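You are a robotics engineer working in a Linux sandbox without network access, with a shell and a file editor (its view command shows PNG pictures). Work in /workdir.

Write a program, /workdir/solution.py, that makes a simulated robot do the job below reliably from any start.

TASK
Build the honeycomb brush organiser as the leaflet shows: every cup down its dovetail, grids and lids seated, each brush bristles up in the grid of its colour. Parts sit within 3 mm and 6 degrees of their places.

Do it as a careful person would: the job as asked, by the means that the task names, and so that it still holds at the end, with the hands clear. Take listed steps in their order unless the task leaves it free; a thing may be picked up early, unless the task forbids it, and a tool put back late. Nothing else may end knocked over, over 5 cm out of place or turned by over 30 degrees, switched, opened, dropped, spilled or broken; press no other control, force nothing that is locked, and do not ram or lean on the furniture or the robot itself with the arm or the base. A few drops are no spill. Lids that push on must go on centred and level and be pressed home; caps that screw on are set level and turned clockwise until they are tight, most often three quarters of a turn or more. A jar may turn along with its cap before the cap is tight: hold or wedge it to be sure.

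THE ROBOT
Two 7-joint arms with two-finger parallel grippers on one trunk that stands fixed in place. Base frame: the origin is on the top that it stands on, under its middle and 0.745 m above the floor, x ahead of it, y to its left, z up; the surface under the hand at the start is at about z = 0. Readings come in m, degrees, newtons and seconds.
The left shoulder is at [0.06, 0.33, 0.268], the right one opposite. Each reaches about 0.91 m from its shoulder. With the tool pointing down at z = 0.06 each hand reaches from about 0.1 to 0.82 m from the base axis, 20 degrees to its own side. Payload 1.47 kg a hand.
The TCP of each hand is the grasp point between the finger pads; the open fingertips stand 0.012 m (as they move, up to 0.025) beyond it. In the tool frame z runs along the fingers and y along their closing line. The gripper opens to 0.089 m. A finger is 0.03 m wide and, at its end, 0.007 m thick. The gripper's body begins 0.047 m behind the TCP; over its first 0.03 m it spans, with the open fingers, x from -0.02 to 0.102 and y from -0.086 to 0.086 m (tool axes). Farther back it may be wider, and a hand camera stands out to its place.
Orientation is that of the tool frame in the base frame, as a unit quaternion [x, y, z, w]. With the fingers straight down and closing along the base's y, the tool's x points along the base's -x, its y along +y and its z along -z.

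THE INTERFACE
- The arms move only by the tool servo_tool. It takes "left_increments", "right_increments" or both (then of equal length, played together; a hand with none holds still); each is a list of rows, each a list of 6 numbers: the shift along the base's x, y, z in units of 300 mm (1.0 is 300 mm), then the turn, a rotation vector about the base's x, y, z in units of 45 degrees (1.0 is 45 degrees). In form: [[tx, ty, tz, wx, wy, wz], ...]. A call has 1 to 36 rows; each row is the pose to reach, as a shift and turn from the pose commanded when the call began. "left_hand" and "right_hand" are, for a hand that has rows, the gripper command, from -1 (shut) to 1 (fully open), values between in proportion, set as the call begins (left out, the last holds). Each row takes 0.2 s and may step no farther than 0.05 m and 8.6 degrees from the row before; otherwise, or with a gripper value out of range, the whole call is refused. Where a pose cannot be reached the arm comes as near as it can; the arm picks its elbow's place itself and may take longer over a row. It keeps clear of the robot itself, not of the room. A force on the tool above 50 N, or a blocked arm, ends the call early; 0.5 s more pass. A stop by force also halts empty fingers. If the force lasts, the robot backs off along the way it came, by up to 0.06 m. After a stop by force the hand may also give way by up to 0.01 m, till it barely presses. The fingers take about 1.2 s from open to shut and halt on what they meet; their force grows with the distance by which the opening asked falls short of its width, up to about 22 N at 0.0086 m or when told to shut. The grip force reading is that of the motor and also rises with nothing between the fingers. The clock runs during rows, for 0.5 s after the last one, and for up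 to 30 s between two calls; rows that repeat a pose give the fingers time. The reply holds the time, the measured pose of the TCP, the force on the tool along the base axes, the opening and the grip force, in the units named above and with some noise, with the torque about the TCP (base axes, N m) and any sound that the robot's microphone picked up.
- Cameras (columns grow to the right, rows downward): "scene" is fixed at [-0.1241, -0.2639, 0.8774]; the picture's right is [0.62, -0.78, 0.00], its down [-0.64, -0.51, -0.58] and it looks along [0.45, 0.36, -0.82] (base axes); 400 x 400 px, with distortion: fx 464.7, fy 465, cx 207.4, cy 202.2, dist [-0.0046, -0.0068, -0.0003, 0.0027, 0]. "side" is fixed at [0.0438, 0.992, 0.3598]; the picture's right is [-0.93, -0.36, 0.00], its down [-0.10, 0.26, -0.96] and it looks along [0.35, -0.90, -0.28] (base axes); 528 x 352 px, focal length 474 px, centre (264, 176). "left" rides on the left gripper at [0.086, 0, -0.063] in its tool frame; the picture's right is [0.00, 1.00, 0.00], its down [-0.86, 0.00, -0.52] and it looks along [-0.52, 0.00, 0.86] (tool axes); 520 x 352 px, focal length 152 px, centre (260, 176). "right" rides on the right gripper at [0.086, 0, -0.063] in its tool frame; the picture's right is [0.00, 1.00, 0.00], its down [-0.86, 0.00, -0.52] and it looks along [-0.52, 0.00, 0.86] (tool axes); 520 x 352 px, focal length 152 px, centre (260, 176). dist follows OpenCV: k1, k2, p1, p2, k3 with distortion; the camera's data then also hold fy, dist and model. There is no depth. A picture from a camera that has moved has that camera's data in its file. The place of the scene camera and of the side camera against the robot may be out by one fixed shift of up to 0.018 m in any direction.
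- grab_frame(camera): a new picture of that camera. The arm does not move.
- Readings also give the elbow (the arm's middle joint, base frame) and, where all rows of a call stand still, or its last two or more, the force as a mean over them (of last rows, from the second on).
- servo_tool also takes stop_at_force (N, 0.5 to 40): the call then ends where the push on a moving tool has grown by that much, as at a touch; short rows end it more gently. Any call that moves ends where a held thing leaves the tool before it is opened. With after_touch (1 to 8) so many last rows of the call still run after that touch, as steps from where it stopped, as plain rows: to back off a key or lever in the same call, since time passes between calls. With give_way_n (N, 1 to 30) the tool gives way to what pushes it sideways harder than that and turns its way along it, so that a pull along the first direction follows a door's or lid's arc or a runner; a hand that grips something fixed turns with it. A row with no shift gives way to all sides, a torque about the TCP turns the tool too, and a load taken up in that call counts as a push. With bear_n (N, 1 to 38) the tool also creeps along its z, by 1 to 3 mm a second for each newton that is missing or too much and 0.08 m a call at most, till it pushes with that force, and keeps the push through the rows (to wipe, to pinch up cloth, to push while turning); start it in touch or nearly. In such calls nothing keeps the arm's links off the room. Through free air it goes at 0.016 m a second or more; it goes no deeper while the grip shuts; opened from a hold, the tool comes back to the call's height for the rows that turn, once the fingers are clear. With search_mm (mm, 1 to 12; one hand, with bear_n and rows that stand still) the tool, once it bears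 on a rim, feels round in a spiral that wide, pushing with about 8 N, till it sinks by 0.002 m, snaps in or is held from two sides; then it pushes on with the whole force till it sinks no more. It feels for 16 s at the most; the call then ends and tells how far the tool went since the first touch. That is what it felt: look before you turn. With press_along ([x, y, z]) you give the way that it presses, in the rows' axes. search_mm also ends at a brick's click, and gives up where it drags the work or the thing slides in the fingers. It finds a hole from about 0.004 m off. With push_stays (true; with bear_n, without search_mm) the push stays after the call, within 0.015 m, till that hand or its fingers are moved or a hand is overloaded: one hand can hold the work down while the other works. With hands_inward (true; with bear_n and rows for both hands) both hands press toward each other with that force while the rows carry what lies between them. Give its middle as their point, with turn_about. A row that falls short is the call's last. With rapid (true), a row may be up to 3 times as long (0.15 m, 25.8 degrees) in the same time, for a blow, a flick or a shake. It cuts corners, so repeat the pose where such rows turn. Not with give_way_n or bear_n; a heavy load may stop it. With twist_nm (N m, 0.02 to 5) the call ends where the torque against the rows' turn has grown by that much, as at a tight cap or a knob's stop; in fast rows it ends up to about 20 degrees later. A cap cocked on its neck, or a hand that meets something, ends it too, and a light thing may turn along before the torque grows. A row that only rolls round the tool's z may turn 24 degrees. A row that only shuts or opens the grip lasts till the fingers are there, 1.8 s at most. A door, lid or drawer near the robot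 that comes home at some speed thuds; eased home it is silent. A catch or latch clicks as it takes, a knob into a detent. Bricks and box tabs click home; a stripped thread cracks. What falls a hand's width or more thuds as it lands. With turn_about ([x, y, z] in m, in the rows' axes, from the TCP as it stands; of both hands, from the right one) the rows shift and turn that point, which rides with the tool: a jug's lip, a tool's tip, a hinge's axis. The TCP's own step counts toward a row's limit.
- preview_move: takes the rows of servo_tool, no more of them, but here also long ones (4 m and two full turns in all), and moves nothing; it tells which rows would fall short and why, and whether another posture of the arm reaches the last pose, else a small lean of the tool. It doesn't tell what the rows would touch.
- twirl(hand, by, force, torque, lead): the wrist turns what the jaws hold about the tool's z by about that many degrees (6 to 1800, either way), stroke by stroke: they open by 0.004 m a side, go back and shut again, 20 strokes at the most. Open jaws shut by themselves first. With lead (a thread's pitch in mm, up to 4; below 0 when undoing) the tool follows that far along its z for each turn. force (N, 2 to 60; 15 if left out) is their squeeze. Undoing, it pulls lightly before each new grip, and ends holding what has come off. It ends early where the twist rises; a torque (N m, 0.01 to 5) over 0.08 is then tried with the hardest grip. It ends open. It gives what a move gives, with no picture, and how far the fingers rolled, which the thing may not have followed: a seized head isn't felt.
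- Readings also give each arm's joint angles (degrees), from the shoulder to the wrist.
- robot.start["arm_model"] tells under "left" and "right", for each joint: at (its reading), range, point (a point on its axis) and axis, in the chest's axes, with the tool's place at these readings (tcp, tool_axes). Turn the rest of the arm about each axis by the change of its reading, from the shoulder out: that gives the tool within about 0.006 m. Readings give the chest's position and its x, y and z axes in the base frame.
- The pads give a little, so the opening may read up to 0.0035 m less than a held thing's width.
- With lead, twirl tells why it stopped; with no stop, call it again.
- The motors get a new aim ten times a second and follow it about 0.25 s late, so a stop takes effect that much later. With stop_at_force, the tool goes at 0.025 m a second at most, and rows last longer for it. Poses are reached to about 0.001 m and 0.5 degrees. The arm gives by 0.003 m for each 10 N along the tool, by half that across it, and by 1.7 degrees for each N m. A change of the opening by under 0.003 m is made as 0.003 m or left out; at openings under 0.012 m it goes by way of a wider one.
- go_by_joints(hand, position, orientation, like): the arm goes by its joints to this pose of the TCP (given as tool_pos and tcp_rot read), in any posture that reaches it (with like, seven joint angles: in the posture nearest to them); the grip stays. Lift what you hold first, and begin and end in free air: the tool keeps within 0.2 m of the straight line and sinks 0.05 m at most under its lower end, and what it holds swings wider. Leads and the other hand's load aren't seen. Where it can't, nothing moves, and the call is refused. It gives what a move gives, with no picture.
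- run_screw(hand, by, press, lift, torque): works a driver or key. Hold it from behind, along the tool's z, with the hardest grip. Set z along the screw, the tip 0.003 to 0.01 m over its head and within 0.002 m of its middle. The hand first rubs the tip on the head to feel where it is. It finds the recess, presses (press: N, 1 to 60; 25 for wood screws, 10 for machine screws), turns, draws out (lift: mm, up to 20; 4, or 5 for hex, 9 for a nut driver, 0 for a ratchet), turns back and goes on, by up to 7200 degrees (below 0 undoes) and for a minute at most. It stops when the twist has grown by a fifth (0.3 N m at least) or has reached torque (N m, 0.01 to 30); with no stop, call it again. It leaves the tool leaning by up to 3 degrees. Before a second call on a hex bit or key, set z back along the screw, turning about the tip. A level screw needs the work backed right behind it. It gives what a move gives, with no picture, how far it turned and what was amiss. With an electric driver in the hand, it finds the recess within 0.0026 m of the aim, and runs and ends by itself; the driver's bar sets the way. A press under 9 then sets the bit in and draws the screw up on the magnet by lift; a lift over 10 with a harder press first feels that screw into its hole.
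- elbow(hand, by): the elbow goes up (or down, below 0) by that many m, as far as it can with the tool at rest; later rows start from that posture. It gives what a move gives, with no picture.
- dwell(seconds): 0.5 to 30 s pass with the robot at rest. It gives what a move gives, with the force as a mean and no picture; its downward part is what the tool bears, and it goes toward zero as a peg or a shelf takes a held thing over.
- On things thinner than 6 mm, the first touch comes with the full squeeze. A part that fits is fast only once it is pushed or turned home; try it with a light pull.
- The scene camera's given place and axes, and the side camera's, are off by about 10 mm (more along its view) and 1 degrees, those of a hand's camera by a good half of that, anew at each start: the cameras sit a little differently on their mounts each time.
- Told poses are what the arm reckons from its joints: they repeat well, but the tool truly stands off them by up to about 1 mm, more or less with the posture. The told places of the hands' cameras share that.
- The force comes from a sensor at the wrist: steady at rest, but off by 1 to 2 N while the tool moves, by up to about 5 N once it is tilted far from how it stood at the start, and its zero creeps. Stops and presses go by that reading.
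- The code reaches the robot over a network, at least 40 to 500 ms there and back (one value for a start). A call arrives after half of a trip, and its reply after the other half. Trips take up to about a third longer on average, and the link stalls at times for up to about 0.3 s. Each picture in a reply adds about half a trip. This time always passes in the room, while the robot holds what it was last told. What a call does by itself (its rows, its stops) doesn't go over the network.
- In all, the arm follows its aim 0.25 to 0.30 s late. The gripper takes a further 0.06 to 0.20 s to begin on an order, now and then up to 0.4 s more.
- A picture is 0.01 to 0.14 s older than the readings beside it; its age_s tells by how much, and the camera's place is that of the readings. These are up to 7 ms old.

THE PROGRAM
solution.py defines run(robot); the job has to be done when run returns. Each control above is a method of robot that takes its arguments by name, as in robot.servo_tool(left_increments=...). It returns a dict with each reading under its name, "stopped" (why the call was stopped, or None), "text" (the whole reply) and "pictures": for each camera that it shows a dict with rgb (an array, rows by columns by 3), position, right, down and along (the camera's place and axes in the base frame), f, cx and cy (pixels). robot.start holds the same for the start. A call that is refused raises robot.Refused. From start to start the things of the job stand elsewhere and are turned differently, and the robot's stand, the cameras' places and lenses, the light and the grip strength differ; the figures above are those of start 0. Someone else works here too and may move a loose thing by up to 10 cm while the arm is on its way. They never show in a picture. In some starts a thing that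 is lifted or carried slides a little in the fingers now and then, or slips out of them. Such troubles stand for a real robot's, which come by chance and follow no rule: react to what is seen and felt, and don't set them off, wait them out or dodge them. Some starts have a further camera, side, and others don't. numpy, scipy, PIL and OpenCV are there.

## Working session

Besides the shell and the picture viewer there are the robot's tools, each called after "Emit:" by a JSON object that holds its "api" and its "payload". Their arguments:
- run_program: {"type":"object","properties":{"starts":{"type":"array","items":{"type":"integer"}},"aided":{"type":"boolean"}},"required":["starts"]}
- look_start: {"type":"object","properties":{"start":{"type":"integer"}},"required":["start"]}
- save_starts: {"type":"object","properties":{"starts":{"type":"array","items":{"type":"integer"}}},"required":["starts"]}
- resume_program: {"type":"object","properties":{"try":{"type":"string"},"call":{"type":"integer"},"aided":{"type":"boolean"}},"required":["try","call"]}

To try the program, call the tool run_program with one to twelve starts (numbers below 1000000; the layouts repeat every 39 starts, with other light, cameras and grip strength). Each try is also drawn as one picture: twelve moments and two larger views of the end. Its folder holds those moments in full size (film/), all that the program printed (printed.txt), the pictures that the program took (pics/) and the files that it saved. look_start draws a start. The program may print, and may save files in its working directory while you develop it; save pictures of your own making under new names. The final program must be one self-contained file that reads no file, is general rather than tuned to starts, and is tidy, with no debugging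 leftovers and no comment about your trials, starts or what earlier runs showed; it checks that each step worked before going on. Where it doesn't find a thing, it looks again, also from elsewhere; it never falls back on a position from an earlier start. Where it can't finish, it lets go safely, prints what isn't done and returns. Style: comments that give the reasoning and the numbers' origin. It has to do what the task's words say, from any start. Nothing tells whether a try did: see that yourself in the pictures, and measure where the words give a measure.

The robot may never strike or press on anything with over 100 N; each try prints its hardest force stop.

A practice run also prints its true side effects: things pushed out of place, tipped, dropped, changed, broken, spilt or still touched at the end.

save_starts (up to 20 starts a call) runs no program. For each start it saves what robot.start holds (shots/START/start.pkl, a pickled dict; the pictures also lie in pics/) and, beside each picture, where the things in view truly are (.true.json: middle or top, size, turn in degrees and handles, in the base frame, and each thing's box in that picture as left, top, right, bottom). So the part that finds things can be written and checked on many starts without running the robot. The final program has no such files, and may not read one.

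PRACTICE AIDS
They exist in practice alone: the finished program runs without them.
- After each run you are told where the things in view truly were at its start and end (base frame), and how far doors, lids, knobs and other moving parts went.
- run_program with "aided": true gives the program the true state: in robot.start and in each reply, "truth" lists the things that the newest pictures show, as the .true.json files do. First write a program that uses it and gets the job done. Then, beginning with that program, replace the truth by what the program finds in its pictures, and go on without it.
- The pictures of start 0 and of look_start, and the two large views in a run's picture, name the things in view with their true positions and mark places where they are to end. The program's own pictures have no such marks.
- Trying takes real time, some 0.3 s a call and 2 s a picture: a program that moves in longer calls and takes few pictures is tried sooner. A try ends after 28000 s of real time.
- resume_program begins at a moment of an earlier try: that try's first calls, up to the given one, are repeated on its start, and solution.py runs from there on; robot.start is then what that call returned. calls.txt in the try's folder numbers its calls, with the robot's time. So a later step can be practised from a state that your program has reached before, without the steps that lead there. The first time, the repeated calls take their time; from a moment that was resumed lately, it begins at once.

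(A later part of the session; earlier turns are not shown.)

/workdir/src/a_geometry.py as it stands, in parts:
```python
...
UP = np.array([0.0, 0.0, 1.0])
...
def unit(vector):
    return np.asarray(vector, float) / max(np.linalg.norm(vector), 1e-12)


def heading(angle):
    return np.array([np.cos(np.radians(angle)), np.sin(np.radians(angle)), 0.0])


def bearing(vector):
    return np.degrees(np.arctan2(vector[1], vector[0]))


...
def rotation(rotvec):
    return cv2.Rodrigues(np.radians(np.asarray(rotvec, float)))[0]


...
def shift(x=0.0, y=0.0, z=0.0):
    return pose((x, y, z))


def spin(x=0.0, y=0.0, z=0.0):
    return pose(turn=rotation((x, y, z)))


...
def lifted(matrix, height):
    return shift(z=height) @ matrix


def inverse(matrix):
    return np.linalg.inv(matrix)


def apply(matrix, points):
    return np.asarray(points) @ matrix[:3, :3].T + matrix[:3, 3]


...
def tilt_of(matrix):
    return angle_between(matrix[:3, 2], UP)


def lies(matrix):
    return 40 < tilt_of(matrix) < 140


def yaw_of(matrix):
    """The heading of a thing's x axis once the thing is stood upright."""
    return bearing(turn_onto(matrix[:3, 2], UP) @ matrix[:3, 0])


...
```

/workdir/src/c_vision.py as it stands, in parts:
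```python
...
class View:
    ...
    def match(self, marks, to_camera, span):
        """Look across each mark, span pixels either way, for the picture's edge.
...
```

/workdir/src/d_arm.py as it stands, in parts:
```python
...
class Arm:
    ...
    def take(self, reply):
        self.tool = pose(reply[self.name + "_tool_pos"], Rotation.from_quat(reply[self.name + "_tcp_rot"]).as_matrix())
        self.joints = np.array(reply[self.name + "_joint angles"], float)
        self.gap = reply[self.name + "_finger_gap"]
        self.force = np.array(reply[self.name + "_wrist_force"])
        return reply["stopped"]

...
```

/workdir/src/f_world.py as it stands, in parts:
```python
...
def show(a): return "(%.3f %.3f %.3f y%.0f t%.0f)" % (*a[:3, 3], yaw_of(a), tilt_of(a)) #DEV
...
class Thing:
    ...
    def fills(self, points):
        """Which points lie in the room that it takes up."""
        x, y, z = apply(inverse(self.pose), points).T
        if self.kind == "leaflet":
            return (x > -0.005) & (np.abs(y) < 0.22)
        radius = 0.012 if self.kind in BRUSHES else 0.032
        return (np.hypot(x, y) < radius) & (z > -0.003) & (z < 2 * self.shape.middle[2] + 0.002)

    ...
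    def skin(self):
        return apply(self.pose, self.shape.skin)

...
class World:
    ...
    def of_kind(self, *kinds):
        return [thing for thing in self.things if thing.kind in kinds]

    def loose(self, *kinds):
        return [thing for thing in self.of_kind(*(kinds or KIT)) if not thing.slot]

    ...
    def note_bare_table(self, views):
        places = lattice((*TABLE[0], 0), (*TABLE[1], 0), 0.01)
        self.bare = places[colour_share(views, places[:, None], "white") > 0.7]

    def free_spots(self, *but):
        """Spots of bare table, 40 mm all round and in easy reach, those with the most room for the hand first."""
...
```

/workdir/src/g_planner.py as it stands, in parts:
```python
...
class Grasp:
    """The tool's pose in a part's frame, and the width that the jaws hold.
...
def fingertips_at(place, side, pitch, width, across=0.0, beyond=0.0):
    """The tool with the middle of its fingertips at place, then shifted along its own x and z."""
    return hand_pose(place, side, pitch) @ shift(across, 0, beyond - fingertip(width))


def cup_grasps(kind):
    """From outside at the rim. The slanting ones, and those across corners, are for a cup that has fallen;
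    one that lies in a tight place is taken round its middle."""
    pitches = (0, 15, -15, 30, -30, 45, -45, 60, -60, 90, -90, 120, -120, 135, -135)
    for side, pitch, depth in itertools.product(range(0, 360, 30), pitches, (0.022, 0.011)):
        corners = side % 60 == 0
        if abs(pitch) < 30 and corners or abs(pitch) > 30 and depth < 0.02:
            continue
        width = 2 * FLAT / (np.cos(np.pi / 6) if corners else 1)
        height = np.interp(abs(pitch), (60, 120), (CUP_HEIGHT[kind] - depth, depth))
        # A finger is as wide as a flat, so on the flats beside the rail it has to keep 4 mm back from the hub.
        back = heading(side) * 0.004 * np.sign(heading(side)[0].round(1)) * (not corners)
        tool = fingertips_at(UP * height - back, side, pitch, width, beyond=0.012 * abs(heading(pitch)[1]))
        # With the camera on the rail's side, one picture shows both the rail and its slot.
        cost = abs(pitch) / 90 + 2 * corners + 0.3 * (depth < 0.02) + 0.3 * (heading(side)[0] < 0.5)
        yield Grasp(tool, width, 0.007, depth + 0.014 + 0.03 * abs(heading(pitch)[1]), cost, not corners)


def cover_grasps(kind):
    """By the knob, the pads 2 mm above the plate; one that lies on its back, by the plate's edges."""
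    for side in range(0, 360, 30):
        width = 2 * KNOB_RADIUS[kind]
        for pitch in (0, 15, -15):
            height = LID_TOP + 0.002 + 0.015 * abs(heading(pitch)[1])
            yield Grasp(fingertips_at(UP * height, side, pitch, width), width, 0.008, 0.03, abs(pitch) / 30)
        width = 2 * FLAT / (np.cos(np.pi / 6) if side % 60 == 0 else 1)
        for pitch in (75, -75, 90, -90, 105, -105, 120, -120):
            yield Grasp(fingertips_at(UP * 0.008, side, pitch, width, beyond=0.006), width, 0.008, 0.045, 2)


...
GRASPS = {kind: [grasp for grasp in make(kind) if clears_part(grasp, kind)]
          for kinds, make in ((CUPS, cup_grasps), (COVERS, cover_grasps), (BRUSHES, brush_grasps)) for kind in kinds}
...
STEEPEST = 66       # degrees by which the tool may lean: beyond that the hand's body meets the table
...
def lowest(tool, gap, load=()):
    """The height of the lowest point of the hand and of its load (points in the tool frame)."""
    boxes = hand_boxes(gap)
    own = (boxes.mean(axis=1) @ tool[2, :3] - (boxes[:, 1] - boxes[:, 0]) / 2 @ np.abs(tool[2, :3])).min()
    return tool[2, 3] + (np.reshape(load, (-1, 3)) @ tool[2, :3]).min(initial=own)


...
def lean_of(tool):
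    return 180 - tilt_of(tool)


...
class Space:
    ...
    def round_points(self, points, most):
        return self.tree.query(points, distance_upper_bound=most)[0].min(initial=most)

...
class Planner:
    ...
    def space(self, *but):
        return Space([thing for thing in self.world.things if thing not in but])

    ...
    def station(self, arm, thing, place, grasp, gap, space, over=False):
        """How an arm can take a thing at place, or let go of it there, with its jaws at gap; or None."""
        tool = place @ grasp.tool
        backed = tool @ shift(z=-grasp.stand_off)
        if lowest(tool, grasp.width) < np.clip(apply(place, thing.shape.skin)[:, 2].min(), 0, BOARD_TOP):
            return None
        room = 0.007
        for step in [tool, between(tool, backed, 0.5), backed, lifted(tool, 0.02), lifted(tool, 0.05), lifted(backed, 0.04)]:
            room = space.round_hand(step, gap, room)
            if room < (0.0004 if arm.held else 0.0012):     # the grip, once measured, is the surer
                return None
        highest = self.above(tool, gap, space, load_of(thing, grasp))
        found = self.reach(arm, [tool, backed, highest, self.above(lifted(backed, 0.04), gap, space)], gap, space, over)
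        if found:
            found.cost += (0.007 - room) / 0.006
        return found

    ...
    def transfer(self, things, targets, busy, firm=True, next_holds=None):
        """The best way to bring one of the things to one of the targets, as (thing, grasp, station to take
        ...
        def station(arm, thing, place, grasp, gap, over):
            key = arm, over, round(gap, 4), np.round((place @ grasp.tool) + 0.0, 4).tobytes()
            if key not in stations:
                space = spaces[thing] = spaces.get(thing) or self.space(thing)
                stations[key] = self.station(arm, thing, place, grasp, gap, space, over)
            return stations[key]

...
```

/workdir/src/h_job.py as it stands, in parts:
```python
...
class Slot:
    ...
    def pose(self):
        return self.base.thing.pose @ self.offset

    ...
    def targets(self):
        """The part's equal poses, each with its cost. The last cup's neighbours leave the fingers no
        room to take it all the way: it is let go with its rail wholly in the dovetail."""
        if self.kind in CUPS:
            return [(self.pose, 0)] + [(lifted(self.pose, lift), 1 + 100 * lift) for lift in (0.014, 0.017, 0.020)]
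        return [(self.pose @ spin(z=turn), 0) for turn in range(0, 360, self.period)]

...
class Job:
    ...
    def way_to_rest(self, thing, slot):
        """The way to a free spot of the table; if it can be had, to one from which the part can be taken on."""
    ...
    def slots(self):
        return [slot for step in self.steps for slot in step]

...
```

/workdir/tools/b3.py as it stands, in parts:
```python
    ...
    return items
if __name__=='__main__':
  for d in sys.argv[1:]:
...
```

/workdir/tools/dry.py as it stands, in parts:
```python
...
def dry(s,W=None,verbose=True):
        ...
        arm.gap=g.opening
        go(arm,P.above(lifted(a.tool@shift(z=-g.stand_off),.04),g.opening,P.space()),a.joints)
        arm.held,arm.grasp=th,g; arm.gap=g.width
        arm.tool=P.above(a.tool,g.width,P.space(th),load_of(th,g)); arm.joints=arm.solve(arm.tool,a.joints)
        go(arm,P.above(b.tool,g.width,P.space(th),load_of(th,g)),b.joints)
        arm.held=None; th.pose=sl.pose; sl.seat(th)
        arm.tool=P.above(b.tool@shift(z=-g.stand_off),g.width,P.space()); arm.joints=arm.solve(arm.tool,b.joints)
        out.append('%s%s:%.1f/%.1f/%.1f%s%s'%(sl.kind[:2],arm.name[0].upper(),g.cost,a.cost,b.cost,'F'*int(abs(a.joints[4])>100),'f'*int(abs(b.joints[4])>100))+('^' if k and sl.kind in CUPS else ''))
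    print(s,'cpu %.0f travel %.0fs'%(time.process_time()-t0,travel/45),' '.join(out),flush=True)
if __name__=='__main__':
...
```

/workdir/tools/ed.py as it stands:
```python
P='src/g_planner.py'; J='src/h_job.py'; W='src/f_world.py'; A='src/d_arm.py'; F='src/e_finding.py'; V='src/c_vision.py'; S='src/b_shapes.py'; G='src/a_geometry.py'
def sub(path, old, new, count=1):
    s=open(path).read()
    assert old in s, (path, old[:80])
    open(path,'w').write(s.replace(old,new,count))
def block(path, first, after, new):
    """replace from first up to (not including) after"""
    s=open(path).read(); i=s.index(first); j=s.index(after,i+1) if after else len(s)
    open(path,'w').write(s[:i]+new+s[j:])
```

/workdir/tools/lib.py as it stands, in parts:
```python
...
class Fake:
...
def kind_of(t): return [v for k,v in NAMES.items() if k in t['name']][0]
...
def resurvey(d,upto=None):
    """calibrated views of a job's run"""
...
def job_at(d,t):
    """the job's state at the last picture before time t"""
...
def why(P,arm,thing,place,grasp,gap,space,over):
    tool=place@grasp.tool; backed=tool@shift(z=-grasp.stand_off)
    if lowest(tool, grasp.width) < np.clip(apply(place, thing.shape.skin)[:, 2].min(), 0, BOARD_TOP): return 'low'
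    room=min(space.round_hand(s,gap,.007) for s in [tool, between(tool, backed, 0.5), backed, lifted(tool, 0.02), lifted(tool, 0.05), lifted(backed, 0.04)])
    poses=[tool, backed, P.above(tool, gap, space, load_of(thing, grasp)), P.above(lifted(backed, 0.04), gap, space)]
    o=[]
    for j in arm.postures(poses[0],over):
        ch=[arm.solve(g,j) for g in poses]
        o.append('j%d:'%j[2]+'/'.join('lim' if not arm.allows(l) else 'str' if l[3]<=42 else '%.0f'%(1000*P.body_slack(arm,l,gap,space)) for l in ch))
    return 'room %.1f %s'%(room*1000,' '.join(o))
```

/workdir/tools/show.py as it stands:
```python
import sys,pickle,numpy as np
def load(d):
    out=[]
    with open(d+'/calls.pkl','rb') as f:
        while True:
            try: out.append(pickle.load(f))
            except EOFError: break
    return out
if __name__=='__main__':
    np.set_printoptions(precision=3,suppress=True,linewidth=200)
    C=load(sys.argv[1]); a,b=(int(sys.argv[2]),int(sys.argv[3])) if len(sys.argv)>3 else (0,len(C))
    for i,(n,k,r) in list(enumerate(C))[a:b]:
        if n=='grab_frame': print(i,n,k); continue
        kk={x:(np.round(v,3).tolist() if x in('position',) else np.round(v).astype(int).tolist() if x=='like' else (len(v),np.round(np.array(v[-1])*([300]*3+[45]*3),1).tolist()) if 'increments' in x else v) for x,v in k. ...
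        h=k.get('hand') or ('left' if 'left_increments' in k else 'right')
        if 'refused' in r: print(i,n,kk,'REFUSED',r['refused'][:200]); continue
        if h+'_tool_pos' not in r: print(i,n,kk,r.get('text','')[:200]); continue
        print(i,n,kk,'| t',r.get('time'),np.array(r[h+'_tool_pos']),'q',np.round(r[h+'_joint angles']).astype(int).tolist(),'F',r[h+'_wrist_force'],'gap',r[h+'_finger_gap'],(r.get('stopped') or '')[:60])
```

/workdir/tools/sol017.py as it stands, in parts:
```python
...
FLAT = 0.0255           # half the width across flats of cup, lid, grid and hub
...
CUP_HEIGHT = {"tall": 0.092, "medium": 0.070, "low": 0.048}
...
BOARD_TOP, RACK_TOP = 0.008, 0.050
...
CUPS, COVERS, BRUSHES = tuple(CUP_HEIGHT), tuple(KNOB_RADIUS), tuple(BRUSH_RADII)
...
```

```bash
cd /workdir && cat > /tmp/t11.py <<'EOF'
from lib import *
d=sys.argv[1]; t0,t1=map(float,sys.argv[2:4]); C=load(d); A=Arm(Fake(C[0][2]),'left')
for i,(n,k,r) in enumerate(C):
    if t0<=r.get('time',-1)<=t1 and 'left_tool_pos' in r:
        A.take(r); T=A.tool
        b=[t for t in r.get('truth') or () if kind_of(t) in BRUSHES and np.linalg.norm(t['centre']-T[:3,3])<.08]
        g=[t for t in r.get('truth') or () if 'grid' in kind_of(t)]
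        print(i,'%.1f'%r['time'],n[:5],(T[:3,3]*1000).round(1),'x->',T[:3,0].round(2),'g%.1f'%(A.gap*1000),A.force,[(np.round(np.array(t['centre'])*1000).astype(int).tolist(),t['tilt'],t['yaw']) for t in b+g])
EOF
./py /tmp/t11.py runs/022_start32 660 696 | cut -c1-220;  ./py /tmp/t11.py runs/022_start32 745 764 | cut -c1-250
```

```text
425 662.2 go_by [317.2 -63.5 222.7] x-> [-0.83 -0.01 -0.56] g20.8 [ 0.8 -0.2 -1.1] [([448, 241, 109], 0, -86.0), ([451, 188, 109], 0, -87.0)]
426 663.6 servo [316.7 -62.8 222.7] x-> [-0.83 -0.01 -0.56] g24.0 [ 0.7 -0.6 -1.2] [([448, 241, 109], 0, -86.0), ([451, 188, 109], 0, -87.0)]
429 666.4 servo [318.8 -64.3 171.9] x-> [-0.83 -0.01 -0.56] g24.0 [ 0.6 -0.5 -1.2] [([448, 241, 109], 0, -86.0), ([451, 188, 109], 0, -87.0)]
431 669.1 servo [341.6 -63.7 138.3] x-> [-0.84 -0.   -0.55] g24.0 [ 0.7 -0.6 -0.9] [([358, -63, 88], 0, -86.0), ([400, -61, 88], 0, -86.0), ([360, -108, 88], 0, -86.0), ([448, 241, 109], 0, -86.0), ([451, 188, 109], 0, -
432 670.6 servo [341.9 -63.6 138.3] x-> [-0.84 -0.   -0.55] g10.0 [ 0.7 -0.6 -1.2] [([357, -63, 88], 0, -87.0), ([400, -61, 88], 0, -86.0), ([360, -108, 88], 0, -86.0), ([448, 241, 109], 0, -86.0), ([451, 188, 109], 0, -
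433 673.5 servo [340.9 -63.7 320.8] x-> [-0.84 -0.   -0.55] g10.0 [ 0.9 -0.5 -1.2] [([356, -63, 271], 0, -87.0), ([448, 241, 109], 0, -86.0), ([451, 188, 109], 0, -87.0)]
434 675.4 go_by [455.2 210.5 274.2] x-> [ 0.04 -0.82 -0.57] g10.0 [ 0.6 -0.5  0.4] [([454, 227, 224], 2, 5.0), ([448, 241, 109], 0, -86.0), ([451, 188, 109], 0, -87.0)]
436 676.7 go_by [455.3 210.7 314.9] x-> [ 0.03 -0.82 -0.57] g10.0 [ 0.9 -0.4  0. ] [([454, 228, 265], 2, 5.0), ([448, 241, 109], 0, -86.0), ([451, 188, 109], 0, -87.0)]
438 677.9 go_by [455.8 210.5 274.5] x-> [ 0.03 -0.82 -0.57] g10.0 [ 0.4 -0.7  0.5] [([455, 227, 225], 2, 5.0), ([448, 241, 109], 0, -86.0), ([451, 188, 109], 0, -87.0)]
440 679.3 servo [458.9 208.8 258.1] x-> [ 0.03 -0.82 -0.57] g10.0 [ 0.7 -0.5  0.3] [([458, 226, 208], 2, 5.0), ([448, 241, 109], 0, -86.0), ([451, 188, 109], 0, -87.0)]
442 681.1 servo [457.7 209.  242.6] x-> [ 0.04 -0.82 -0.58] g10.0 [ 0.4 -0.4  0.3] [([456, 226, 193], 2, 6.0), ([448, 241, 109], 0, -86.0), ([451, 188, 109], 0, -87.0)]
443 682.1 servo [457.7 208.7 241.6] x-> [ 0.03 -0.82 -0.57] g10.0 [ 0.6 -0.8  0.5] [([456, 226, 192], 2, 6.0), ([448, 241, 109], 0, -86.0), ([451, 188, 109], 0, -87.0)]
444 683.2 servo [457.4 208.8 242.6] x-> [ 0.04 -0.82 -0.58] g10.0 [ 0.5 -0.5  0.2] [([457, 226, 193], 2, 6.0), ([448, 241, 109], 0, -86.0), ([451, 188, 109], 0, -87.0)]
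445 685.9 servo [457.6 208.6 227.2] x-> [ 0.04 -0.81 -0.58] g10.0 [ 0.6 -0.7  0.3] [([457, 226, 178], 2, 6.0), ([448, 241, 109], 0, -86.0), ([451, 188, 109], 0, -87.0)]
446 689.8 servo [457.3 209.6 146.7] x-> [ 0.04 -0.81 -0.58] g10.0 [ 0.4 -0.3  0.5] [([456, 227, 97], 4, 6.0), ([448, 238, 109], 1, -87.0), ([451, 188, 109], 0, -87.0)]
447 691.3 servo [457.3 208.8 145.7] x-> [ 0.04 -0.81 -0.58] g10.0 [0.3 0.  0.8] [([456, 227, 96], 4, 6.0), ([448, 238, 109], 1, -87.0), ([451, 187, 109], 0, -87.0)]
448 692.6 servo [457.3 208.9 145.6] x-> [ 0.04 -0.81 -0.58] g15.9 [ 0.4 -0.4  0.3] [([455, 229, 96], 6, 11.0), ([448, 240, 109], 0, -87.0), ([451, 187, 109], 0, -87.0)]
449 694.3 servo [458.7 185.8 178.3] x-> [ 0.04 -0.81 -0.58] g15.9 [ 0.4 -0.7  0.1] [([448, 240, 109], 0, -87.0), ([451, 187, 109], 0, -87.0)]
450 695.8 servo [459.2 185.9 231.1] x-> [ 0.04 -0.82 -0.58] g15.9 [ 0.7 -0.6  0.1] [([448, 240, 109], 0, -87.0), ([451, 187, 109], 0, -87.0)]
485 746.9 servo [383.9 -65.7 321.6] x-> [-0.8  -0.21 -0.57] g10.0 [ 0.8 -0.8 -1.1] [([400, -60, 272], 0, -87.0), ([448, 240, 109], 0, -87.0), ([450, 186, 109], 0, -87.0)]
486 748.6 go_by [457.3 156.1 327.4] x-> [ 0.04 -0.82 -0.58] g10.0 [ 0.7 -1.   0.5] [([456, 173, 277], 1, -9.0), ([448, 240, 109], 0, -87.0), ([450, 186, 109], 0, -87.0)]
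489 750.9 servo [458.6 156.2 258.5] x-> [ 0.03 -0.81 -0.58] g10.0 [ 0.7 -0.6  0.7] [([458, 174, 209], 1, -10.0), ([448, 240, 109], 0, -87.0), ([450, 186, 109], 0, -87.0)]
491 752.7 servo [459.7 154.9 242.1] x-> [ 0.04 -0.81 -0.59] g10.0 [ 0.5 -0.6  0.5] [([458, 173, 192], 1, -9.0), ([448, 240, 109], 0, -87.0), ([450, 186, 109], 0, -87.0)]
492 755.4 servo [459.9 154.8 226.8] x-> [ 0.04 -0.81 -0.58] g10.0 [ 0.5 -0.5  0.5] [([458, 173, 177], 1, -9.0), ([448, 240, 109], 0, -87.0), ([450, 186, 109], 0, -87.0)]
493 759.3 servo [459.5 155.2 146.7] x-> [ 0.04 -0.81 -0.59] g10.0 [0.4 0.6 0.9] [([458, 174, 97], 3, -9.0), ([457, 197, 96], 0, -69.0), ([448, 240, 109], 0, -87.0), ([451, 185, 109], 0, -87.0)]
494 760.8 servo [459.9 155.1 145.7] x-> [ 0.04 -0.81 -0.59] g10.0 [-0.1  0.4  1.3] [([458, 174, 96], 3, -9.0), ([457, 196, 96], 1, -69.0), ([448, 240, 109], 0, -87.0), ([451, 185, 109], 1, -87.0)]
495 761.9 servo [459.9 154.9 145.7] x-> [ 0.04 -0.81 -0.59] g15.9 [ 0.5 -0.5  0.4] [([458, 175, 96], 5, -7.0), ([457, 197, 96], 1, -69.0), ([448, 240, 109], 0, -87.0), ([451, 186, 109], 0, -87.0)]
496 763.6 servo [461.  131.  177.9] x-> [ 0.04 -0.81 -0.59] g15.9 [ 0.4 -0.5  0.4] [([448, 240, 109], 0, -87.0), ([451, 186, 109], 0, -87.0)]
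```

```bash
cd /workdir && for s in 9 16 21 22 32; do echo == $s; grep -v "^[0-9]* \(travel\|rail\|hub\|whole\|sight\|  free\|  brush\|base\|world\)" runs/022_start$s/printed.txt | grep -B5 -A4 "Setback" | cut -c1-150; done
```

```text
== 9
177 down d(-0.1 0.2 -0.1|-0.3 -0.2 -0.1) [-0.2 -0.4  0.1]
179 grip 0.0511 [-0.3 -0.5  0.4]
   REFUSED go_by_joints it found no way there; nothing moved
188 slid
188 held tall d(-6.5 0.5 12.2|0.1 0.1 0.1) TRUE(-10.1 -0.0 10.0 t0/0.4)
Setback: the part or its place has shifted.
192 slid
192 held tall d(-10.2 0.1 10.1|-0.1 -0.5 0.0) TRUE(-0.4 -0.2 -0.3 t0/0.3)
Setback: the part or its place has shifted.
195 held tall d(-0.2 -0.0 0.0|0.1 -0.1 0.0) TRUE(-0.3 0.6 -0.1 t0/0.4)
197 held tall d(-0.1 0.1 0.0|-0.0 -0.0 0.0) TRUE(0.4 -0.2 0.1 t0/0.4)
201 entry [0. 0. 0.] d(-0.5 -1.0 -0.2|0.2 -0.2 0.1) [ 0.1 -0.4 -0.6]
205 lower 5 d(-1.1 0.1 2.5|0.3 -0.2 0.0) [-0.9  0.4  0.9]
--
374 down d(0.3 0.1 0.4|-0.5 0.0 0.4) [0.1 0.  0. ]
376 grip 0.0511 [0.1 0.3 0.2]
   REFUSED go_by_joints it found no way there; nothing moved
   REFUSED go_by_joints it found no way there; nothing moved
   REFUSED go_by_joints it found no way there; nothing moved
Setback: the left arm cannot swing there: it found no way there; nothing moved.
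395 held low d(0.2 0.7 -0.9|0.3 -0.3 -0.1) TRUE(64.8 405.0 122.4 t0/0.2)
397 held low d(-0.0 0.8 -1.0|0.2 -0.6 0.0) TRUE(61.5 409.3 80.2 t0/0.5)
401 entry [-0. -0.  0.] d(0.3 0.2 -0.1|0.1 -0.1 0.0) [-0.1 -0.4 -0.4]
404 lower 5 d(0.1 0.3 1.4|0.1 -0.1 0.0) [ 0.2  0.6 -0.1]
== 16
268 down d(-0.5 -0.0 0.4|-0.1 -0.1 -0.1) [-0.2  0.1 -0.1]
270 grip 0.0513 [-0.2 -0.2  0.2]
   REFUSED go_by_joints it found no way there; nothing moved
   REFUSED go_by_joints it found no way there; nothing moved
   REFUSED go_by_joints it found no way there; nothing moved
Setback: the left arm cannot swing there: it found no way there; nothing moved.
296 held low d(1.2 -0.2 0.1|0.5 1.5 0.1) TRUE(-146.6 337.3 124.4 t14/1.5)
298 held low d(1.2 0.4 -0.1|0.3 1.3 0.2) TRUE(-148.6 334.7 88.4 t14/0.1)
302 entry [-0.  0.  0.] d(-0.1 -0.1 -0.7|0.1 -0.1 0.3) [-0.2  0.2 -0.5]
306 lower 5 d(-0.1 -0.0 0.7|0.2 -0.2 0.3) [-0.6  0.5  0.8]
--
311 PICK low (0.240 0.602 0.006 y-71 t14) left grasp (-0.003 0.002 0.059 y150 t0) cost 0.6 0.0 1.1  to (0.222 0.184 0.029 y49 t0)
324 down d(0.4 -0.7 -0.2|-0.0 0.1 -0.0) [-0.2  0.  -0.3]
326 grip 0.0513 [-0.2 -0.1 -0.1]
   STOP 200 go_by_joints stopped (left hand): the held thing left the tool; the commanded pose is now the measured one
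   SOUND 200 heard: thud
Setback: the left arm was stopped in its swing.
The part has slipped out of the fingers.
347 ends (0.338 0.420 0.034 y159 t90) [[0, -18, -26, -16, -5, -6], [-3, -9, -8, -19, -27, -17]]
351 ends (0.331 0.467 0.034 y-142 t90) [[0, -6, -7, -20, -25, -14], [-6, -24, -30, -24, -13, -11]]
359 more rail [[0, -9, -9, -21, -30, -21], [-5, -30, -30, -26, -14, -15]]
--
514 entry [-0.  0.  0.] d(-0.2 -0.3 0.3|-0.3 0.1 -0.2) [0.  0.4 0.2]
516 lower 5 d(0.5 -0.2 0.7|-0.0 0.0 -0.2) [0.  0.1 1.3]
516 lower 12 d(0.9 -0.0 0.6|-0.1 0.2 -0.1) [-2.3  0.1 11.2]
521 seated? lid 0.76 40 d(0.5 0.2 0.4|-0.8 -0.1 -0.4) home 0.76 d(0.3 0.3 -0.0|-0.0 -0.0 -0.1)
521 PICK black grid (0.477 0.135 0.068 y78 t69) left grasp (-0.008 0.013 0.008 y-60 t90) cost 2.0 0.0 0.0  to (0.410 0.326 0.009 y-30 t25)
Setback: the black grid is not where it was.
537 PICK black grid (0.359 0.053 0.006 y72 t13) left grasp (0.000 -0.000 0.039 y-90 t0) cost 0.0 0.0 0.6  to (0.292 0.264 0.095 y48 t0)
547 down d(-0.5 -0.9 -0.1|-0.1 0.3 0.0) [-0.2  0.5  0.1]
548 grip 0.0119 [-0.1  0.6  0.2]
   STOP 353 servo_tool stopped in row 11 (left hand): the held thing left the tool; the commanded pose is now the measured one
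   SOUND 353 heard: thud
Setback: the left hand was stopped on its way.
The part has slipped out of the fingers.
561 PICK black grid (0.354 0.038 0.008 y75 t1) left grasp (0.000 -0.000 0.039 y-90 t0) cost 0.0 0.0 0.6  to (0.292 0.264 0.095 y48 t0)
572 down d(-0.5 -0.4 0.2|-0.1 0.2 0.3) [-0.2  0.3  0.8]
574 grip 0.0119 [0.  0.4 0.7]
== 21
602 lower 5 d(-0.5 2.4 9.3|-0.2 0.2 -0.1) [ 0.1  0.9 -0.4]
603 lower 10 d(-0.1 1.6 8.3|-0.3 0.2 -0.1) [0.1 0.5 0.5]
606 entry [-1.6 -0.9  0. ] d(-1.5 -0.6 -0.0|0.2 -0.1 -0.0) [-0.1  0.6 -0.4]
607 lower 5 d(-1.0 -1.4 7.5|0.2 -0.1 -0.0) [ 0.1  0.9 -0.1]
608 lower 10 d(-0.6 -1.6 7.2|0.3 0.2 -0.1) [0.  0.8 0.1]
Setback: the lid does not find its way in.
613 slid
613 held lid d(-6.5 0.3 -0.6|-0.0 -13.7 -0.5) TRUE(12.7 45.6 98.9 t0/13.2)
Setback: the part or its place has shifted.
618 slid
618 held lid d(-2.2 0.5 2.1|-0.2 1.6 -0.1) TRUE(-11.6 47.3 95.2 t0/1.5)
620 held lid d(0.2 0.1 0.1|-0.2 0.4 0.2) TRUE(-22.8 45.8 66.0 t0/0.8)
624 entry [ 0. -0.  0.] d(-0.0 -0.1 -0.1|0.0 0.1 -0.2) [0.1 0.6 0. ]
== 22
329 entry [-0.  0.  0.] d(0.0 -0.3 0.2|-0.1 -0.0 0.3) [-0.1 -0.2 -0.9]
332 lower 5 d(-0.3 -0.6 15.5|-0.1 -0.0 -0.4) [ 0.3 -2.4 -1. ]
334 lower 12 d(0.3 -0.7 0.2|-0.1 -0.0 -0.4) [-0.3 -1.1  0.1]
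338 seated? low 0.59 49 d(0.2 0.3 -1.8|-0.3 -0.6 -0.7) home 0.56 d(1.4 0.3 -0.0|-0.0 0.0 -0.3)
338 PICK low (0.430 0.583 0.006 y-30 t14) left grasp (-0.003 0.002 0.059 y-30 t0) cost 0.3 0.0 0.5  to (0.319 0.184 0.026 y30 t0)
Setback: the low is not where it was.
358 PICK low (0.506 0.546 -0.001 y-44 t0) left grasp (-0.008 0.005 0.056 y-30 t15) cost 0.5 0.0 1.2  to (0.319 0.184 0.032 y30 t0)
374 down d(0.4 -0.9 0.7|0.3 0.1 0.0) [ 0.  -0.5 -0.4]
376 grip 0.0512 [ 0.  -0.2 -0.4]
382 held low d(0.1 0.5 -0.2|0.0 0.2 0.3) TRUE(-29.7 -49.6 113.4 t0/0.2)
== 32
223 PICK medium (0.277 0.462 0.011 y-171 t1) left grasp (-0.003 -0.002 0.070 y-150 t0) cost 0.3 0.3 0.3  to (0.401 0.264 0.012 y-88 t0)
233 down d(0.3 -0.7 -0.1|-0.3 -0.2 0.1) [ 0.2 -0.3 -0.4]
235 grip 0.0512 [ 0.1 -0.5 -0.3]
   STOP 145 go_by_joints stopped (left hand): the held thing left the tool; the commanded pose is now the measured one
   SOUND 145 heard: thud
Setback: the left arm was stopped in its swing.
The part has slipped out of the fingers.
282 ends (0.369 0.407 0.036 y-132 t92) [[0, -26, -12, -20, -21, -27], [-30, -30, -30, -30, -28, -30]]
285 ends (0.369 0.407 0.036 y-132 t92) [[0, -29, -13, -21, -22, -29], [-30, -30, -30, -30, -30, -30]]
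285 PICK medium (0.369 0.407 0.036 y-132 t92) left grasp (0.009 0.000 0.057 y-0 t45) cost 2.5 0.0 0.0  to (0.238 0.132 0.000 y-45 t0)
```

```bash
cd /workdir && cp -r src src_bak_022 && ./py - <<'EOF'
from ed import *
block(P,'def cup_grasps(kind):','def cover_grasps(kind):','''def cup_grasps(kind):
    """From outside at the rim. The slanting ones, and those across corners, are for a cup that has fallen;
    one that lies in a tight place is taken round its middle, or by no more than half of two flats."""
    pitches = (0, 15, -15, 30, -30, 45, -45, 60, -60, 90, -90, 120, -120, 135, -135)
    for side, pitch, shallow in itertools.product(range(0, 360, 30), pitches, (False, True)):
        corners, steep = side % 60 == 0, abs(pitch) <= 30
        if corners and (abs(pitch) < 30 or shallow):
            continue
        width = 2 * FLAT / (np.cos(np.pi / 6) if corners else 1)
        depth, slant = 0.011 if shallow and steep else 0.022, abs(heading(pitch)[1])
        height = np.interp(abs(pitch), (60, 120), (CUP_HEIGHT[kind] - depth, depth))
        if shallow and not steep:
            tool = fingertips_at(UP * height, side, pitch, width)
        else:
            # A finger is as wide as a flat, so on the flats beside the rail it has to keep 4 mm back from the hub.
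            back = heading(side) * 0.004 * np.sign(heading(side)[0].round(1)) * (not corners)
            tool = fingertips_at(UP * height - back, side, pitch, width, beyond=0.012 * slant)
        # With the camera on the rail's side, one picture shows both the rail and its slot.
        cost = abs(pitch) / 90 + 2 * corners + 0.3 * shallow + 0.3 * (heading(side)[0] < 0.5)
        yield Grasp(tool, width, 0.007, depth + 0.014 + 0.03 * slant, cost, not corners)


''')
sub(P,'''        if lowest(tool, grasp.width) < np.clip(apply(place, thing.shape.skin)[:, 2].min(), 0, BOARD_TOP):
            return None
''','''        # A grip is never quite as planned, so less is asked once the part is held.
        if lowest(tool, grasp.width) < np.clip(apply(place, thing.shape.skin)[:, 2].min(), 0, BOARD_TOP) - 0.002 * bool(arm.held):
            return None
''')
sub(P,"(0.0004 if arm.held else 0.0012):     # the grip, once measured, is the surer","(0.0004 if arm.held else 0.0012):")
EOF
cat > /tmp/t12.py <<'EOF'
from lib import *
import time
print({k:len(v) for k,v in GRASPS.items()})
for d,t in (('runs/022_start25',373),('runs/022_start4',297)):
    J=job_at(d,t); C,A,V,stand=resurvey(d); J.world.note_bare_table([v for v in V if v.t<80])
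    cup=J.world.loose('tall')[0]; slot=[s for s in J.slots() if s.kind=='tall' and not s.thing][0]
    t0=time.process_time()
    for way in (J.planner.transfer([cup],slot.targets(),J.busy),J.way_to_rest(cup,slot)):
        print(show(cup.pose),way and (show(way[1].tool@spin(x=180)),way[1].cost,way[2].cost,lean_of(way[2].tool),show(way[4].tool@inverse(way[1].tool))),time.process_time()-t0)
EOF
./py /tmp/t12.py
```

```text
{'tall': 228, 'medium': 208, 'low': 192, 'lid': 132, 'black grid': 132, 'purple grid': 132, 'black brush': 96, 'purple brush': 80}
(0.483 0.307 0.026 y26 t89) None 5.937127601
(0.483 0.307 0.026 y26 t89) ('(-0.017 -0.010 0.011 y-150 t120)', np.float64(1.9333333333333333), np.float64(0.0), np.float64(42.29937425499989), '(0.399 0.334 0.025 y-105 t90)') 5.9373941509999995
(0.472 0.313 0.026 y-152 t90) None 8.255316698
(0.472 0.313 0.026 y-152 t90) ('(-0.000 -0.019 0.081 y90 t60)', np.float64(1.2666666666666666), np.float64(0.0), np.float64(41.49865817015248), '(0.333 0.310 -0.000 y180 t0)') 8.255652299
```

```bash
cd /workdir && cat > tools/mc.py <<'EOF'
from lib import *
import time,re
# Monte Carlo: can a dropped part be brought to its slot?  mc.py seed count kinds
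def fallen_pose(rng,kind):
    if kind in CUPS:
        r=rng.random()
        if r<.1: R=rotation((180,0,0))
        else: R=rotation((0,90,0))@rotation((0,0,rng.choice([60,120,180,240,300])))
    elif kind in COVERS:
        r=rng.random()
        R=np.eye(3) if r<.4 else rotation((0,141,0))@rotation((0,0,60*rng.integers(6))) if r<.9 else rotation((0,80,0))@rotation((0,0,60*rng.integers(6)))
    else: R=rotation((0,88.5,0))
    return rotation((0,0,rng.uniform(0,360)))@R
def drop(rng,J,th):
    W=J.world; sp=J.planner.space(th); S=W.stand.pose[:3,3]; lf=W.of_kind('leaflet')[0]
    def put(xy,R):
        P=pose((*xy,0),R)@shift(*-th.shape.middle); return lifted(P,-apply(P,th.shape.skin)[:,2].min())
    def free(P):
        sk=apply(P,th.shape.skin); c=apply(P,th.shape.middle)
        return sp.round_points(sk,.01)>.002 and not W_is_taken(sk) and .1<c[0]<.6 and np.hypot(*(sk-S).T[:2]).min()>.091 and np.hypot(c[0]-.06,abs(c[1])-.33)>.12
    def W_is_taken(p): return any(t.fills(p).any() for t in W.things if t is not th and t.kind!='rack') or (W.rack and (np.abs(apply(inverse(W.rack.pose),p)[:,:2])<np.abs(W.rack.shape.skin[:,:2]).max(0)).all(1).any())
    while True:
        xy=(th.middle+(S-th.middle)*rng.random())[:2]+rng.normal(0,.06,2); R=fallen_pose(rng,th.kind)
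        if not free(put(xy,R)): continue
        tag='free'
        if rng.random()<.7:
            d=unit(np.cross(R[:,2],UP)+1e-6)[:2]*rng.choice([-1,1])*.001
            for k in range(120):
                if not free(put(xy+d,R)): tag='touch'; break
                xy=xy+d
            if tag=='touch' and lf.fills(apply(put(xy+d*8,R),th.shape.skin)).any() and lies(pose(turn=R)):
                tag='leaflet'; a=bearing(lf.pose[:3,1])+rng.normal(0,5)+180*rng.integers(2); R=rotation((0,0,a-bearing(R[:,2])))@R
                for k in range(60):
                    if not free(put(xy,R)): xy=xy-(.001,0)
                while free(put(xy+(.001,0),R)): xy=xy+(.001,0)
                if not free(put(xy,R)): continue
        return put(xy,R),tag
def chain(J,th,slot):
    out=[]
    for k in range(4):
        way=J.planner.transfer([th],slot.targets(),J.busy)
        if way: return out+['in%s%.1f'%(way[2].arm.name[0],way[1].cost)],True
        way=J.way_to_rest(th,slot)
        if not way: return out+['NONE'],False
        th.pose=way[4].tool@inverse(way[1].tool); th.rested.append(th.pose); out.append('%s%.1f>t%.0f'%(way[2].arm.name[0],way[1].cost,tilt_of(th.pose)))
    return out+['LOOP'],False
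CACHE={}
def case(seed,kinds):
    rng=np.random.default_rng(seed)
    d=rng.choice(['runs/022_start%d'%s for s in (9,22,16,32,33,21)]+['runs/021_start%d'%s for s in (5,11,14,36)])
    picks=[m for l in open(d+'/printed.txt') for m in [re.match(r'(\d+) PICK ([a-z ]+) \((\S+) (\S+) (\S+) .* to \((\S+) (\S+) (\S+) y\S+ t0\)',l)] if m and m[2] in kinds and float(m[8])>.011]
    m=picks[rng.integers(len(picks))]; J=job_at(d,int(m[1])+.6)
    if J.busy.held: J.world.things.remove(J.busy.held); J.busy.held=None
    if d not in CACHE:
        C,A,V,stand=resurvey(d); J.world.note_bare_table([v for v in V if v.t<80]); CACHE[d]=J.world.bare
    J.world.bare=CACHE[d]; J.world.missing=lambda k:0; J.busy=J.arms[0]
    slots=[s for s in J.slots() if s.kind==m[2] and s.base.thing and not s.thing]
    if not slots or not J.world.loose(m[2]): return None
    slot=min(slots,key=lambda s:np.linalg.norm(s.pose[:2,3]-[float(m[6]),float(m[7])]))
    th=min(J.world.loose(m[2]),key=lambda t:np.linalg.norm(t.pose[:2,3]-[float(m[3]),float(m[4])]))
    th.pose,tag=drop(rng,J,th)
    return J,th,slot,tag,d
if __name__=='__main__':
    kinds={'c':CUPS,'l':COVERS,'b':BRUSHES}[sys.argv[3]]
    for seed in range(int(sys.argv[1]),int(sys.argv[1])+int(sys.argv[2])):
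        c=case(seed,kinds)
        if not c: continue
        J,th,slot,tag,d=c; s=show(th.pose); t0=time.process_time(); out,ok=chain(J,th,slot)
        print(seed,'ok' if ok else 'FAIL',d[-7:],th.kind,tag,s,' '.join(out),'cpu %.0f'%(time.process_time()-t0),flush=True)
EOF
(timeout 550 ./py tools/mc.py 0 100 c > /tmp/m1.txt 2>&1 & timeout 550 ./py tools/mc.py 1000 100 c > /tmp/m2.txt 2>&1; wait); cat /tmp/m1.txt /tmp/m2.txt | awk '{n[$2" "$5]++} END{for(k in n) print k,n[k]}' | sort; grep -h -v " ok " /tmp/m1.txt /tmp/m2.txt | head -40
```

```text
FAIL free 3
FAIL leaflet 2
FAIL touch 2
ok free 59
ok leaflet 4
ok touch 22
6 FAIL start33 medium free (0.281 0.473 0.070 y-66 t180) l1.6>t90 l1.3>t90 l1.3>t90 l1.3>t90 LOOP cpu 44
14 FAIL start22 low leaflet (0.498 0.377 0.026 y156 t90) NONE cpu 5
18 FAIL start14 medium free (0.329 0.292 0.026 y78 t90) l1.6>t90 l1.3>t90 l1.3>t90 l1.3>t90 LOOP cpu 68
1023 FAIL start16 medium touch (0.337 0.448 0.026 y-106 t90) NONE cpu 10
1025 FAIL start11 low free (0.217 0.466 0.026 y115 t90) l1.6>t90 l1.3>t90 l1.3>t90 l1.3>t90 LOOP cpu 58
1027 FAIL _start5 tall touch (0.416 0.468 0.025 y-177 t90) NONE cpu 15
1043 FAIL _start5 tall leaflet (0.498 0.345 0.025 y-148 t90) NONE cpu 11
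```

```bash
cd /workdir && cat > /tmp/t13.py <<'EOF'
from mc import *
for seed in map(int,sys.argv[1:]):
    J,th,slot,tag,d=case(seed,CUPS); P=J.planner
    print(seed,d,th.kind,show(th.pose),'axis',th.pose[:3,2],'rail',th.pose[:3,0],'slot',show(slot.pose))
    holds=P.holds(th,slot.targets()); print(' holds',len(holds),[(a.name[0],show(g.tool@spin(x=180))[-10:],o) for a,g,o in holds][:8])
    print(' spots',J.world.free_spots(th)[:,:2].round(2).tolist())
    print(' near',[(t.kind,show(t.pose)) for t in J.world.things if t is not th and np.linalg.norm(t.middle-th.middle)<.13])
    sp=P.space(th); ok=[]
    for g in GRASPS[th.kind]:
        if lean_of(th.pose@g.tool)<STEEPEST:
            for a in J.arms:
                if P.station(a,th,th.pose,g,g.opening,sp): ok.append((a.name[0],'%.0f/%.0f'%(yaw_of(g.tool@spin(x=180)),lean_of(g.tool)),g.firm))
    print(' takes',ok)
    for k in range(2):
        way=J.way_to_rest(th,slot)
        if not way: break
        th.pose=way[4].tool@inverse(way[1].tool); print(' ->',show(th.pose),th.pose[:3,2],'grasp lean %.0f'%lean_of(way[1].tool),way[1].firm)
EOF
./py /tmp/t13.py 18 1025 14 & ./py /tmp/t13.py 1023 1027 1043 6 > /tmp/o2.txt; wait; cat /tmp/o2.txt
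```

```text
18 runs/021_start14 medium (0.329 0.292 0.026 y78 t90) axis [-0.95  -0.313  0.   ] rail [-0.271  0.822  0.5  ] slot (0.190 0.171 0.012 y-74 t0)
 holds 16 [('l', '70 y30 t0)', True), ('l', '81 y30 t0)', False), ('l', '81 y30 t0)', True), ('l', '7 y30 t15)', True), ('l', '8 y30 t15)', True), ('l', '8 y30 t15)', False), ('l', '7 y90 t15)', True), ('l', '8 y90 t15)', True)]
 spots [[0.37, 0.19], [0.37, 0.13], [0.32, 0.23], [0.29, -0.01], [0.19, -0.03], [0.43, 0.13]]
 near [('medium', '(0.361 0.380 0.008 y1 t0)')]
 takes [('l', '120/90', False), ('l', '120/120', False), ('l', '150/90', True), ('l', '-60/90', False), ('r', '-60/90', False), ('l', '-60/120', False)]
 -> (0.405 0.187 0.026 y60 t90) [-1.  0.  0.] grasp lean 90 True
 -> (0.405 0.187 0.026 y60 t90) [-1.  0.  0.] grasp lean 90 True
1025 runs/021_start11 low (0.217 0.466 0.026 y115 t90) axis [-0.581 -0.814  0.   ] rail [-0.705  0.503  0.5  ] slot (0.272 0.240 0.012 y-18 t0)
 holds 16 [('l', '48 y30 t0)', False), ('l', '59 y30 t0)', False), ('l', '5 y30 t15)', True), ('l', '6 y30 t15)', True), ('l', '0 y30 t30)', True), ('l', '1 y30 t30)', True), ('l', '6 y30 t45)', True), ('l', '2 y30 t45)', True)]
 spots [[0.39, 0.38], [0.31, 0.38], [0.45, 0.13], [0.21, 0.13], [0.43, 0.33], [0.47, 0.07]]
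 near []
 takes [('l', '120/120', False), ('l', '150/120', True), ('l', '150/135', True), ('l', '-60/120', False), ('l', '-30/120', True)]
 -> (0.409 0.395 0.026 y105 t90) [-0.707 -0.707  0.   ] grasp lean 120 True
 -> (0.409 0.395 0.025 y105 t90) [-0.707 -0.707  0.   ] grasp lean 90 True
14 runs/022_start22 low (0.498 0.377 0.026 y156 t90) axis [-0.097  0.995  0.   ] rail [-0.862 -0.084 -0.5  ] slot (0.319 0.184 0.012 y30 t0)
 holds 13 [('l', '9 y150 t0)', False), ('l', ' y150 t15)', False), ('l', ' y150 t15)', True), ('l', ' y150 t15)', False), ('l', ' y150 t15)', True), ('l', '9 y-30 t0)', False), ('l', ' y-30 t15)', False), ('l', ' y-30 t15)', True)]
 spots [[0.21, 0.12], [0.46, 0.08], [0.27, 0.09], [0.46, 0.33], [0.36, 0.65], [0.47, 0.0]]
 near []
 takes []
1023 runs/022_start16 medium (0.337 0.448 0.026 y-106 t90) axis [-0.969 -0.247  0.   ] rail [ 0.214 -0.839 -0.5  ] slot (0.240 0.274 0.012 y-71 t0)
 holds 16 [('l', '70 y30 t0)', True), ('l', '81 y30 t0)', True), ('l', '7 y30 t15)', True), ('l', '8 y30 t15)', True), ('l', '8 y30 t15)', False), ('l', '70 y90 t0)', True), ('l', '81 y90 t0)', True), ('l', '7 y90 t15)', True)]
 spots [[0.41, 0.32], [0.39, 0.11], [0.42, 0.26], [0.41, 0.19], [0.36, 0.65], [0.31, 0.7]]
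 near [('medium', '(0.286 0.499 0.008 y170 t1)')]
 takes []
1027 runs/021_start5 tall (0.416 0.468 0.025 y-177 t90) axis [-0.457 -0.889  0.   ] rail [-0.77   0.396 -0.5  ] slot (0.375 0.237 0.012 y-123 t0)
 holds 220 [('l', '92 y30 t0)', False), ('l', '03 y30 t0)', False), ('l', '9 y30 t15)', False), ('l', '9 y30 t15)', True), ('l', '0 y30 t15)', False), ('l', '0 y30 t15)', True), ('l', '9 y30 t15)', False), ('l', '9 y30 t15)', True)]
 spots [[0.19, 0.11], [0.46, 0.09], [0.46, 0.3], [0.47, 0.02], [0.42, 0.64], [0.36, 0.67]]
 near [('tall', '(0.444 0.393 0.004 y-59 t12)'), ('medium', '(0.439 0.507 0.005 y-63 t13)')]
 takes []
1043 runs/021_start5 tall (0.498 0.345 0.025 y-148 t90) axis [ 0.037 -0.999  0.   ] rail [-0.865 -0.032 -0.5  ] slot (0.399 0.191 0.012 y178 t0)
 holds 120 [('l', '03 y30 t0)', False), ('l', '03 y30 t0)', True), ('l', '0 y30 t15)', False), ('l', '0 y30 t15)', False), ('l', '0 y30 t15)', True), ('l', '92 y90 t0)', False), ('l', '92 y90 t0)', True), ('l', '03 y90 t0)', False)]
 spots [[0.19, 0.11], [0.45, 0.32], [0.46, 0.09], [0.47, 0.02], [0.42, 0.64], [0.36, 0.67]]
 near []
 takes []
6 runs/022_start33 medium (0.281 0.473 0.070 y-66 t180) axis [-0. -0. -1.] rail [ 0.991 -0.133  0.   ] slot (0.289 0.141 0.012 y102 t0)
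 holds 56 [('l', '0 y150 t0)', False), ('l', '1 y150 t0)', False), ('l', ' y150 t15)', False), ('l', ' y150 t15)', True), ('l', ' y150 t15)', False), ('l', ' y150 t15)', True), ('l', ' y150 t30)', False), ('l', ' y150 t30)', True)]
 spots [[0.4, 0.32], [0.39, 0.09], [0.19, 0.07], [0.41, 0.26], [0.47, 0.53], [0.28, 0.68]]
 near [('low', '(0.236 0.566 0.007 y-88 t0)')]
 takes [('l', '0/135', False), ('l', '30/120', True), ('l', '30/120', True), ('l', '30/135', True), ('l', '30/135', True), ('l', '30/135', True), ('l', '60/135', False), ('r', '60/135', False), ('l', '150/135', True), ('l', '150/135', True), ('l', '180/135', False), ('l', '-150/135', True), ('l', '-150/135', True), ('l', '-150/135', True), ('l', '-150/135', True), ('l', '-120/135', False), ('r', '-120/135', False), ('l', '-120/135', False), ('l', '-60/120', False), ('l', '-60/135', False), ('l', '-30/120', True), ('l', '-30/120', True), ('l', '-30/135', True)]
 -> (0.373 0.343 0.025 y75 t90) [ 0.707 -0.707 -0.   ] grasp lean 120 True
 -> (0.373 0.343 0.026 y75 t90) [ 0.707 -0.707  0.   ] grasp lean 90 True
```

```bash
cd /workdir && cat > /tmp/t14.py <<'EOF'
from mc import *
for seed in map(int,sys.argv[1:]):
    J,th,slot,tag,d=case(seed,CUPS); P=J.planner; sp=P.space(th); a=J.arms[0]
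    print(seed,show(th.pose),show(J.world.of_kind('leaflet')[0].pose))
    for g in GRASPS[th.kind]:
        if lean_of(th.pose@g.tool)<STEEPEST:
            w=why(P,a,th,th.pose,g,g.opening,sp,False)
            if w!='low': print('  %.0f/%.0f'%(yaw_of(g.tool@spin(x=180)),lean_of(g.tool)),g.firm,'lean %.0f'%lean_of(th.pose@g.tool),w[:100])
EOF
./py /tmp/t14.py 1043
```

```text
1043 (0.498 0.345 0.025 y-148 t90) (0.524 0.128 -0.001 y1 t29)
  30/60 True lean 41 room 0.0 j0:-49/-50/4/-7 j25:-49/-50/3/-10 j-25:-49/-50/7/-7 j55:-49/-50/-1/-7 j-55:-49/-50/17/-7
  30/90 True lean 30 room 0.0 j0:-46/-46/-13/-20 j25:-46/-46/-12/-20 j-25:-46/-46/-13/-20 j55:-46/-46/-6/-20 j-55:-46/-46
  30/90 True lean 30 room 0.0 j0:-46/-46/-19/-24 j25:-46/-46/-18/-24 j-25:-46/-46/-19/-24 j55:-46/-46/-12/-24 j-55:-46/-4
  30/120 True lean 41 room 0.0 j0:25/7/4/7 j25:25/7/7/7 j-25:25/7/2/4 j55:25/7/18/7 j-55:25/7/4/-6
  30/135 True lean 52 room 0.0 j0:25/25/25/25 j25:25/25/25/25 j-25:25/25/25/20 j55:25/25/25/25 j-55:25/25/24/15
  60/60 False lean 30 room 0.0 j0:25/25/25/25 j25:25/25/25/25 j-25:25/25/25/25 j55:25/25/25/25 j-55:25/25/25/25
  60/90 False lean 0 room 0.0 j0:25/25/15/25 j25:25/25/15/25 j-25:25/25/15/25 j55:25/25/15/25 j-55:25/25/15/25
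  60/120 False lean 30 room 0.0 j0:25/25/25/25 j25:25/25/25/25 j-25:25/25/25/25 j55:25/25/25/25 j-55:25/25/25/25
  60/135 False lean 45 room 0.0 j0:25/25/25/25 j25:25/25/25/25 j-25:25/25/25/25 j55:25/25/25/25 j-55:25/25/25/25
  90/60 True lean 41 room 0.0 j0:25/25/25/25 j25:25/25/25/25 j-25:25/25/25/25 j55:25/25/25/25 j-55:25/25/25/25
  -150/45 True lean 52 room 0.0 j0:-50/-51/16/-2 j25:-50/-51/16/-2 j-25:-50/-51/16/-2 j55:-50/-51/15/-2 j-55:-50/-51/16/-2
  -150/60 True lean 41 room 0.0 j0:-49/-50/4/-7 j25:-49/-50/3/-10 j-25:-49/-50/7/-7 j55:-49/-50/-1/-7 j-55:-49/-50/17/-7
  -150/90 True lean 30 room 0.0 j0:-46/-46/-13/-20 j25:-46/-46/-12/-20 j-25:-46/-46/-13/-20 j55:-46/-46/-6/-20 j-55:-46/-46
  -150/90 True lean 30 room 0.0 j0:-46/-46/-19/-24 j25:-46/-46/-18/-24 j-25:-46/-46/-19/-24 j55:-46/-46/-12/-24 j-55:-46/-4
  -150/120 True lean 41 room 0.0 j0:25/7/4/7 j25:25/7/7/7 j-25:25/7/2/4 j55:25/7/18/7 j-55:25/7/4/-6
  -120/30 False lean 60 room 0.0 j0:5/17/25/25 j25:5/17/25/25 j-25:5/17/25/25 j55:5/17/25/25 j-55:5/16/25/25
  -120/45 False lean 45 room 0.0 j0:25/25/25/25 j25:25/25/25/25 j-25:25/25/25/25 j55:25/25/25/25 j-55:25/25/25/25
  -120/60 False lean 30 room 0.0 j0:25/25/25/25 j25:25/25/25/25 j-25:25/25/25/25 j55:25/25/25/25 j-55:25/25/25/25
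  -120/90 False lean 0 room 0.0 j0:25/25/15/25 j25:25/25/15/25 j-25:25/25/15/25 j55:25/25/15/25 j-55:25/25/15/25
  -120/120 False lean 30 room 0.0 j0:25/25/25/25 j25:25/25/25/25 j-25:25/25/25/25 j55:25/25/25/25 j-55:25/25/25/25
  -90/45 True lean 52 room 1.1 j25:25/lim/lim/lim j55:25/25/lim/lim j-55:25/25/25/25
  -90/60 True lean 41 room 0.0 j25:25/lim/lim/lim j55:25/lim/lim/lim
```

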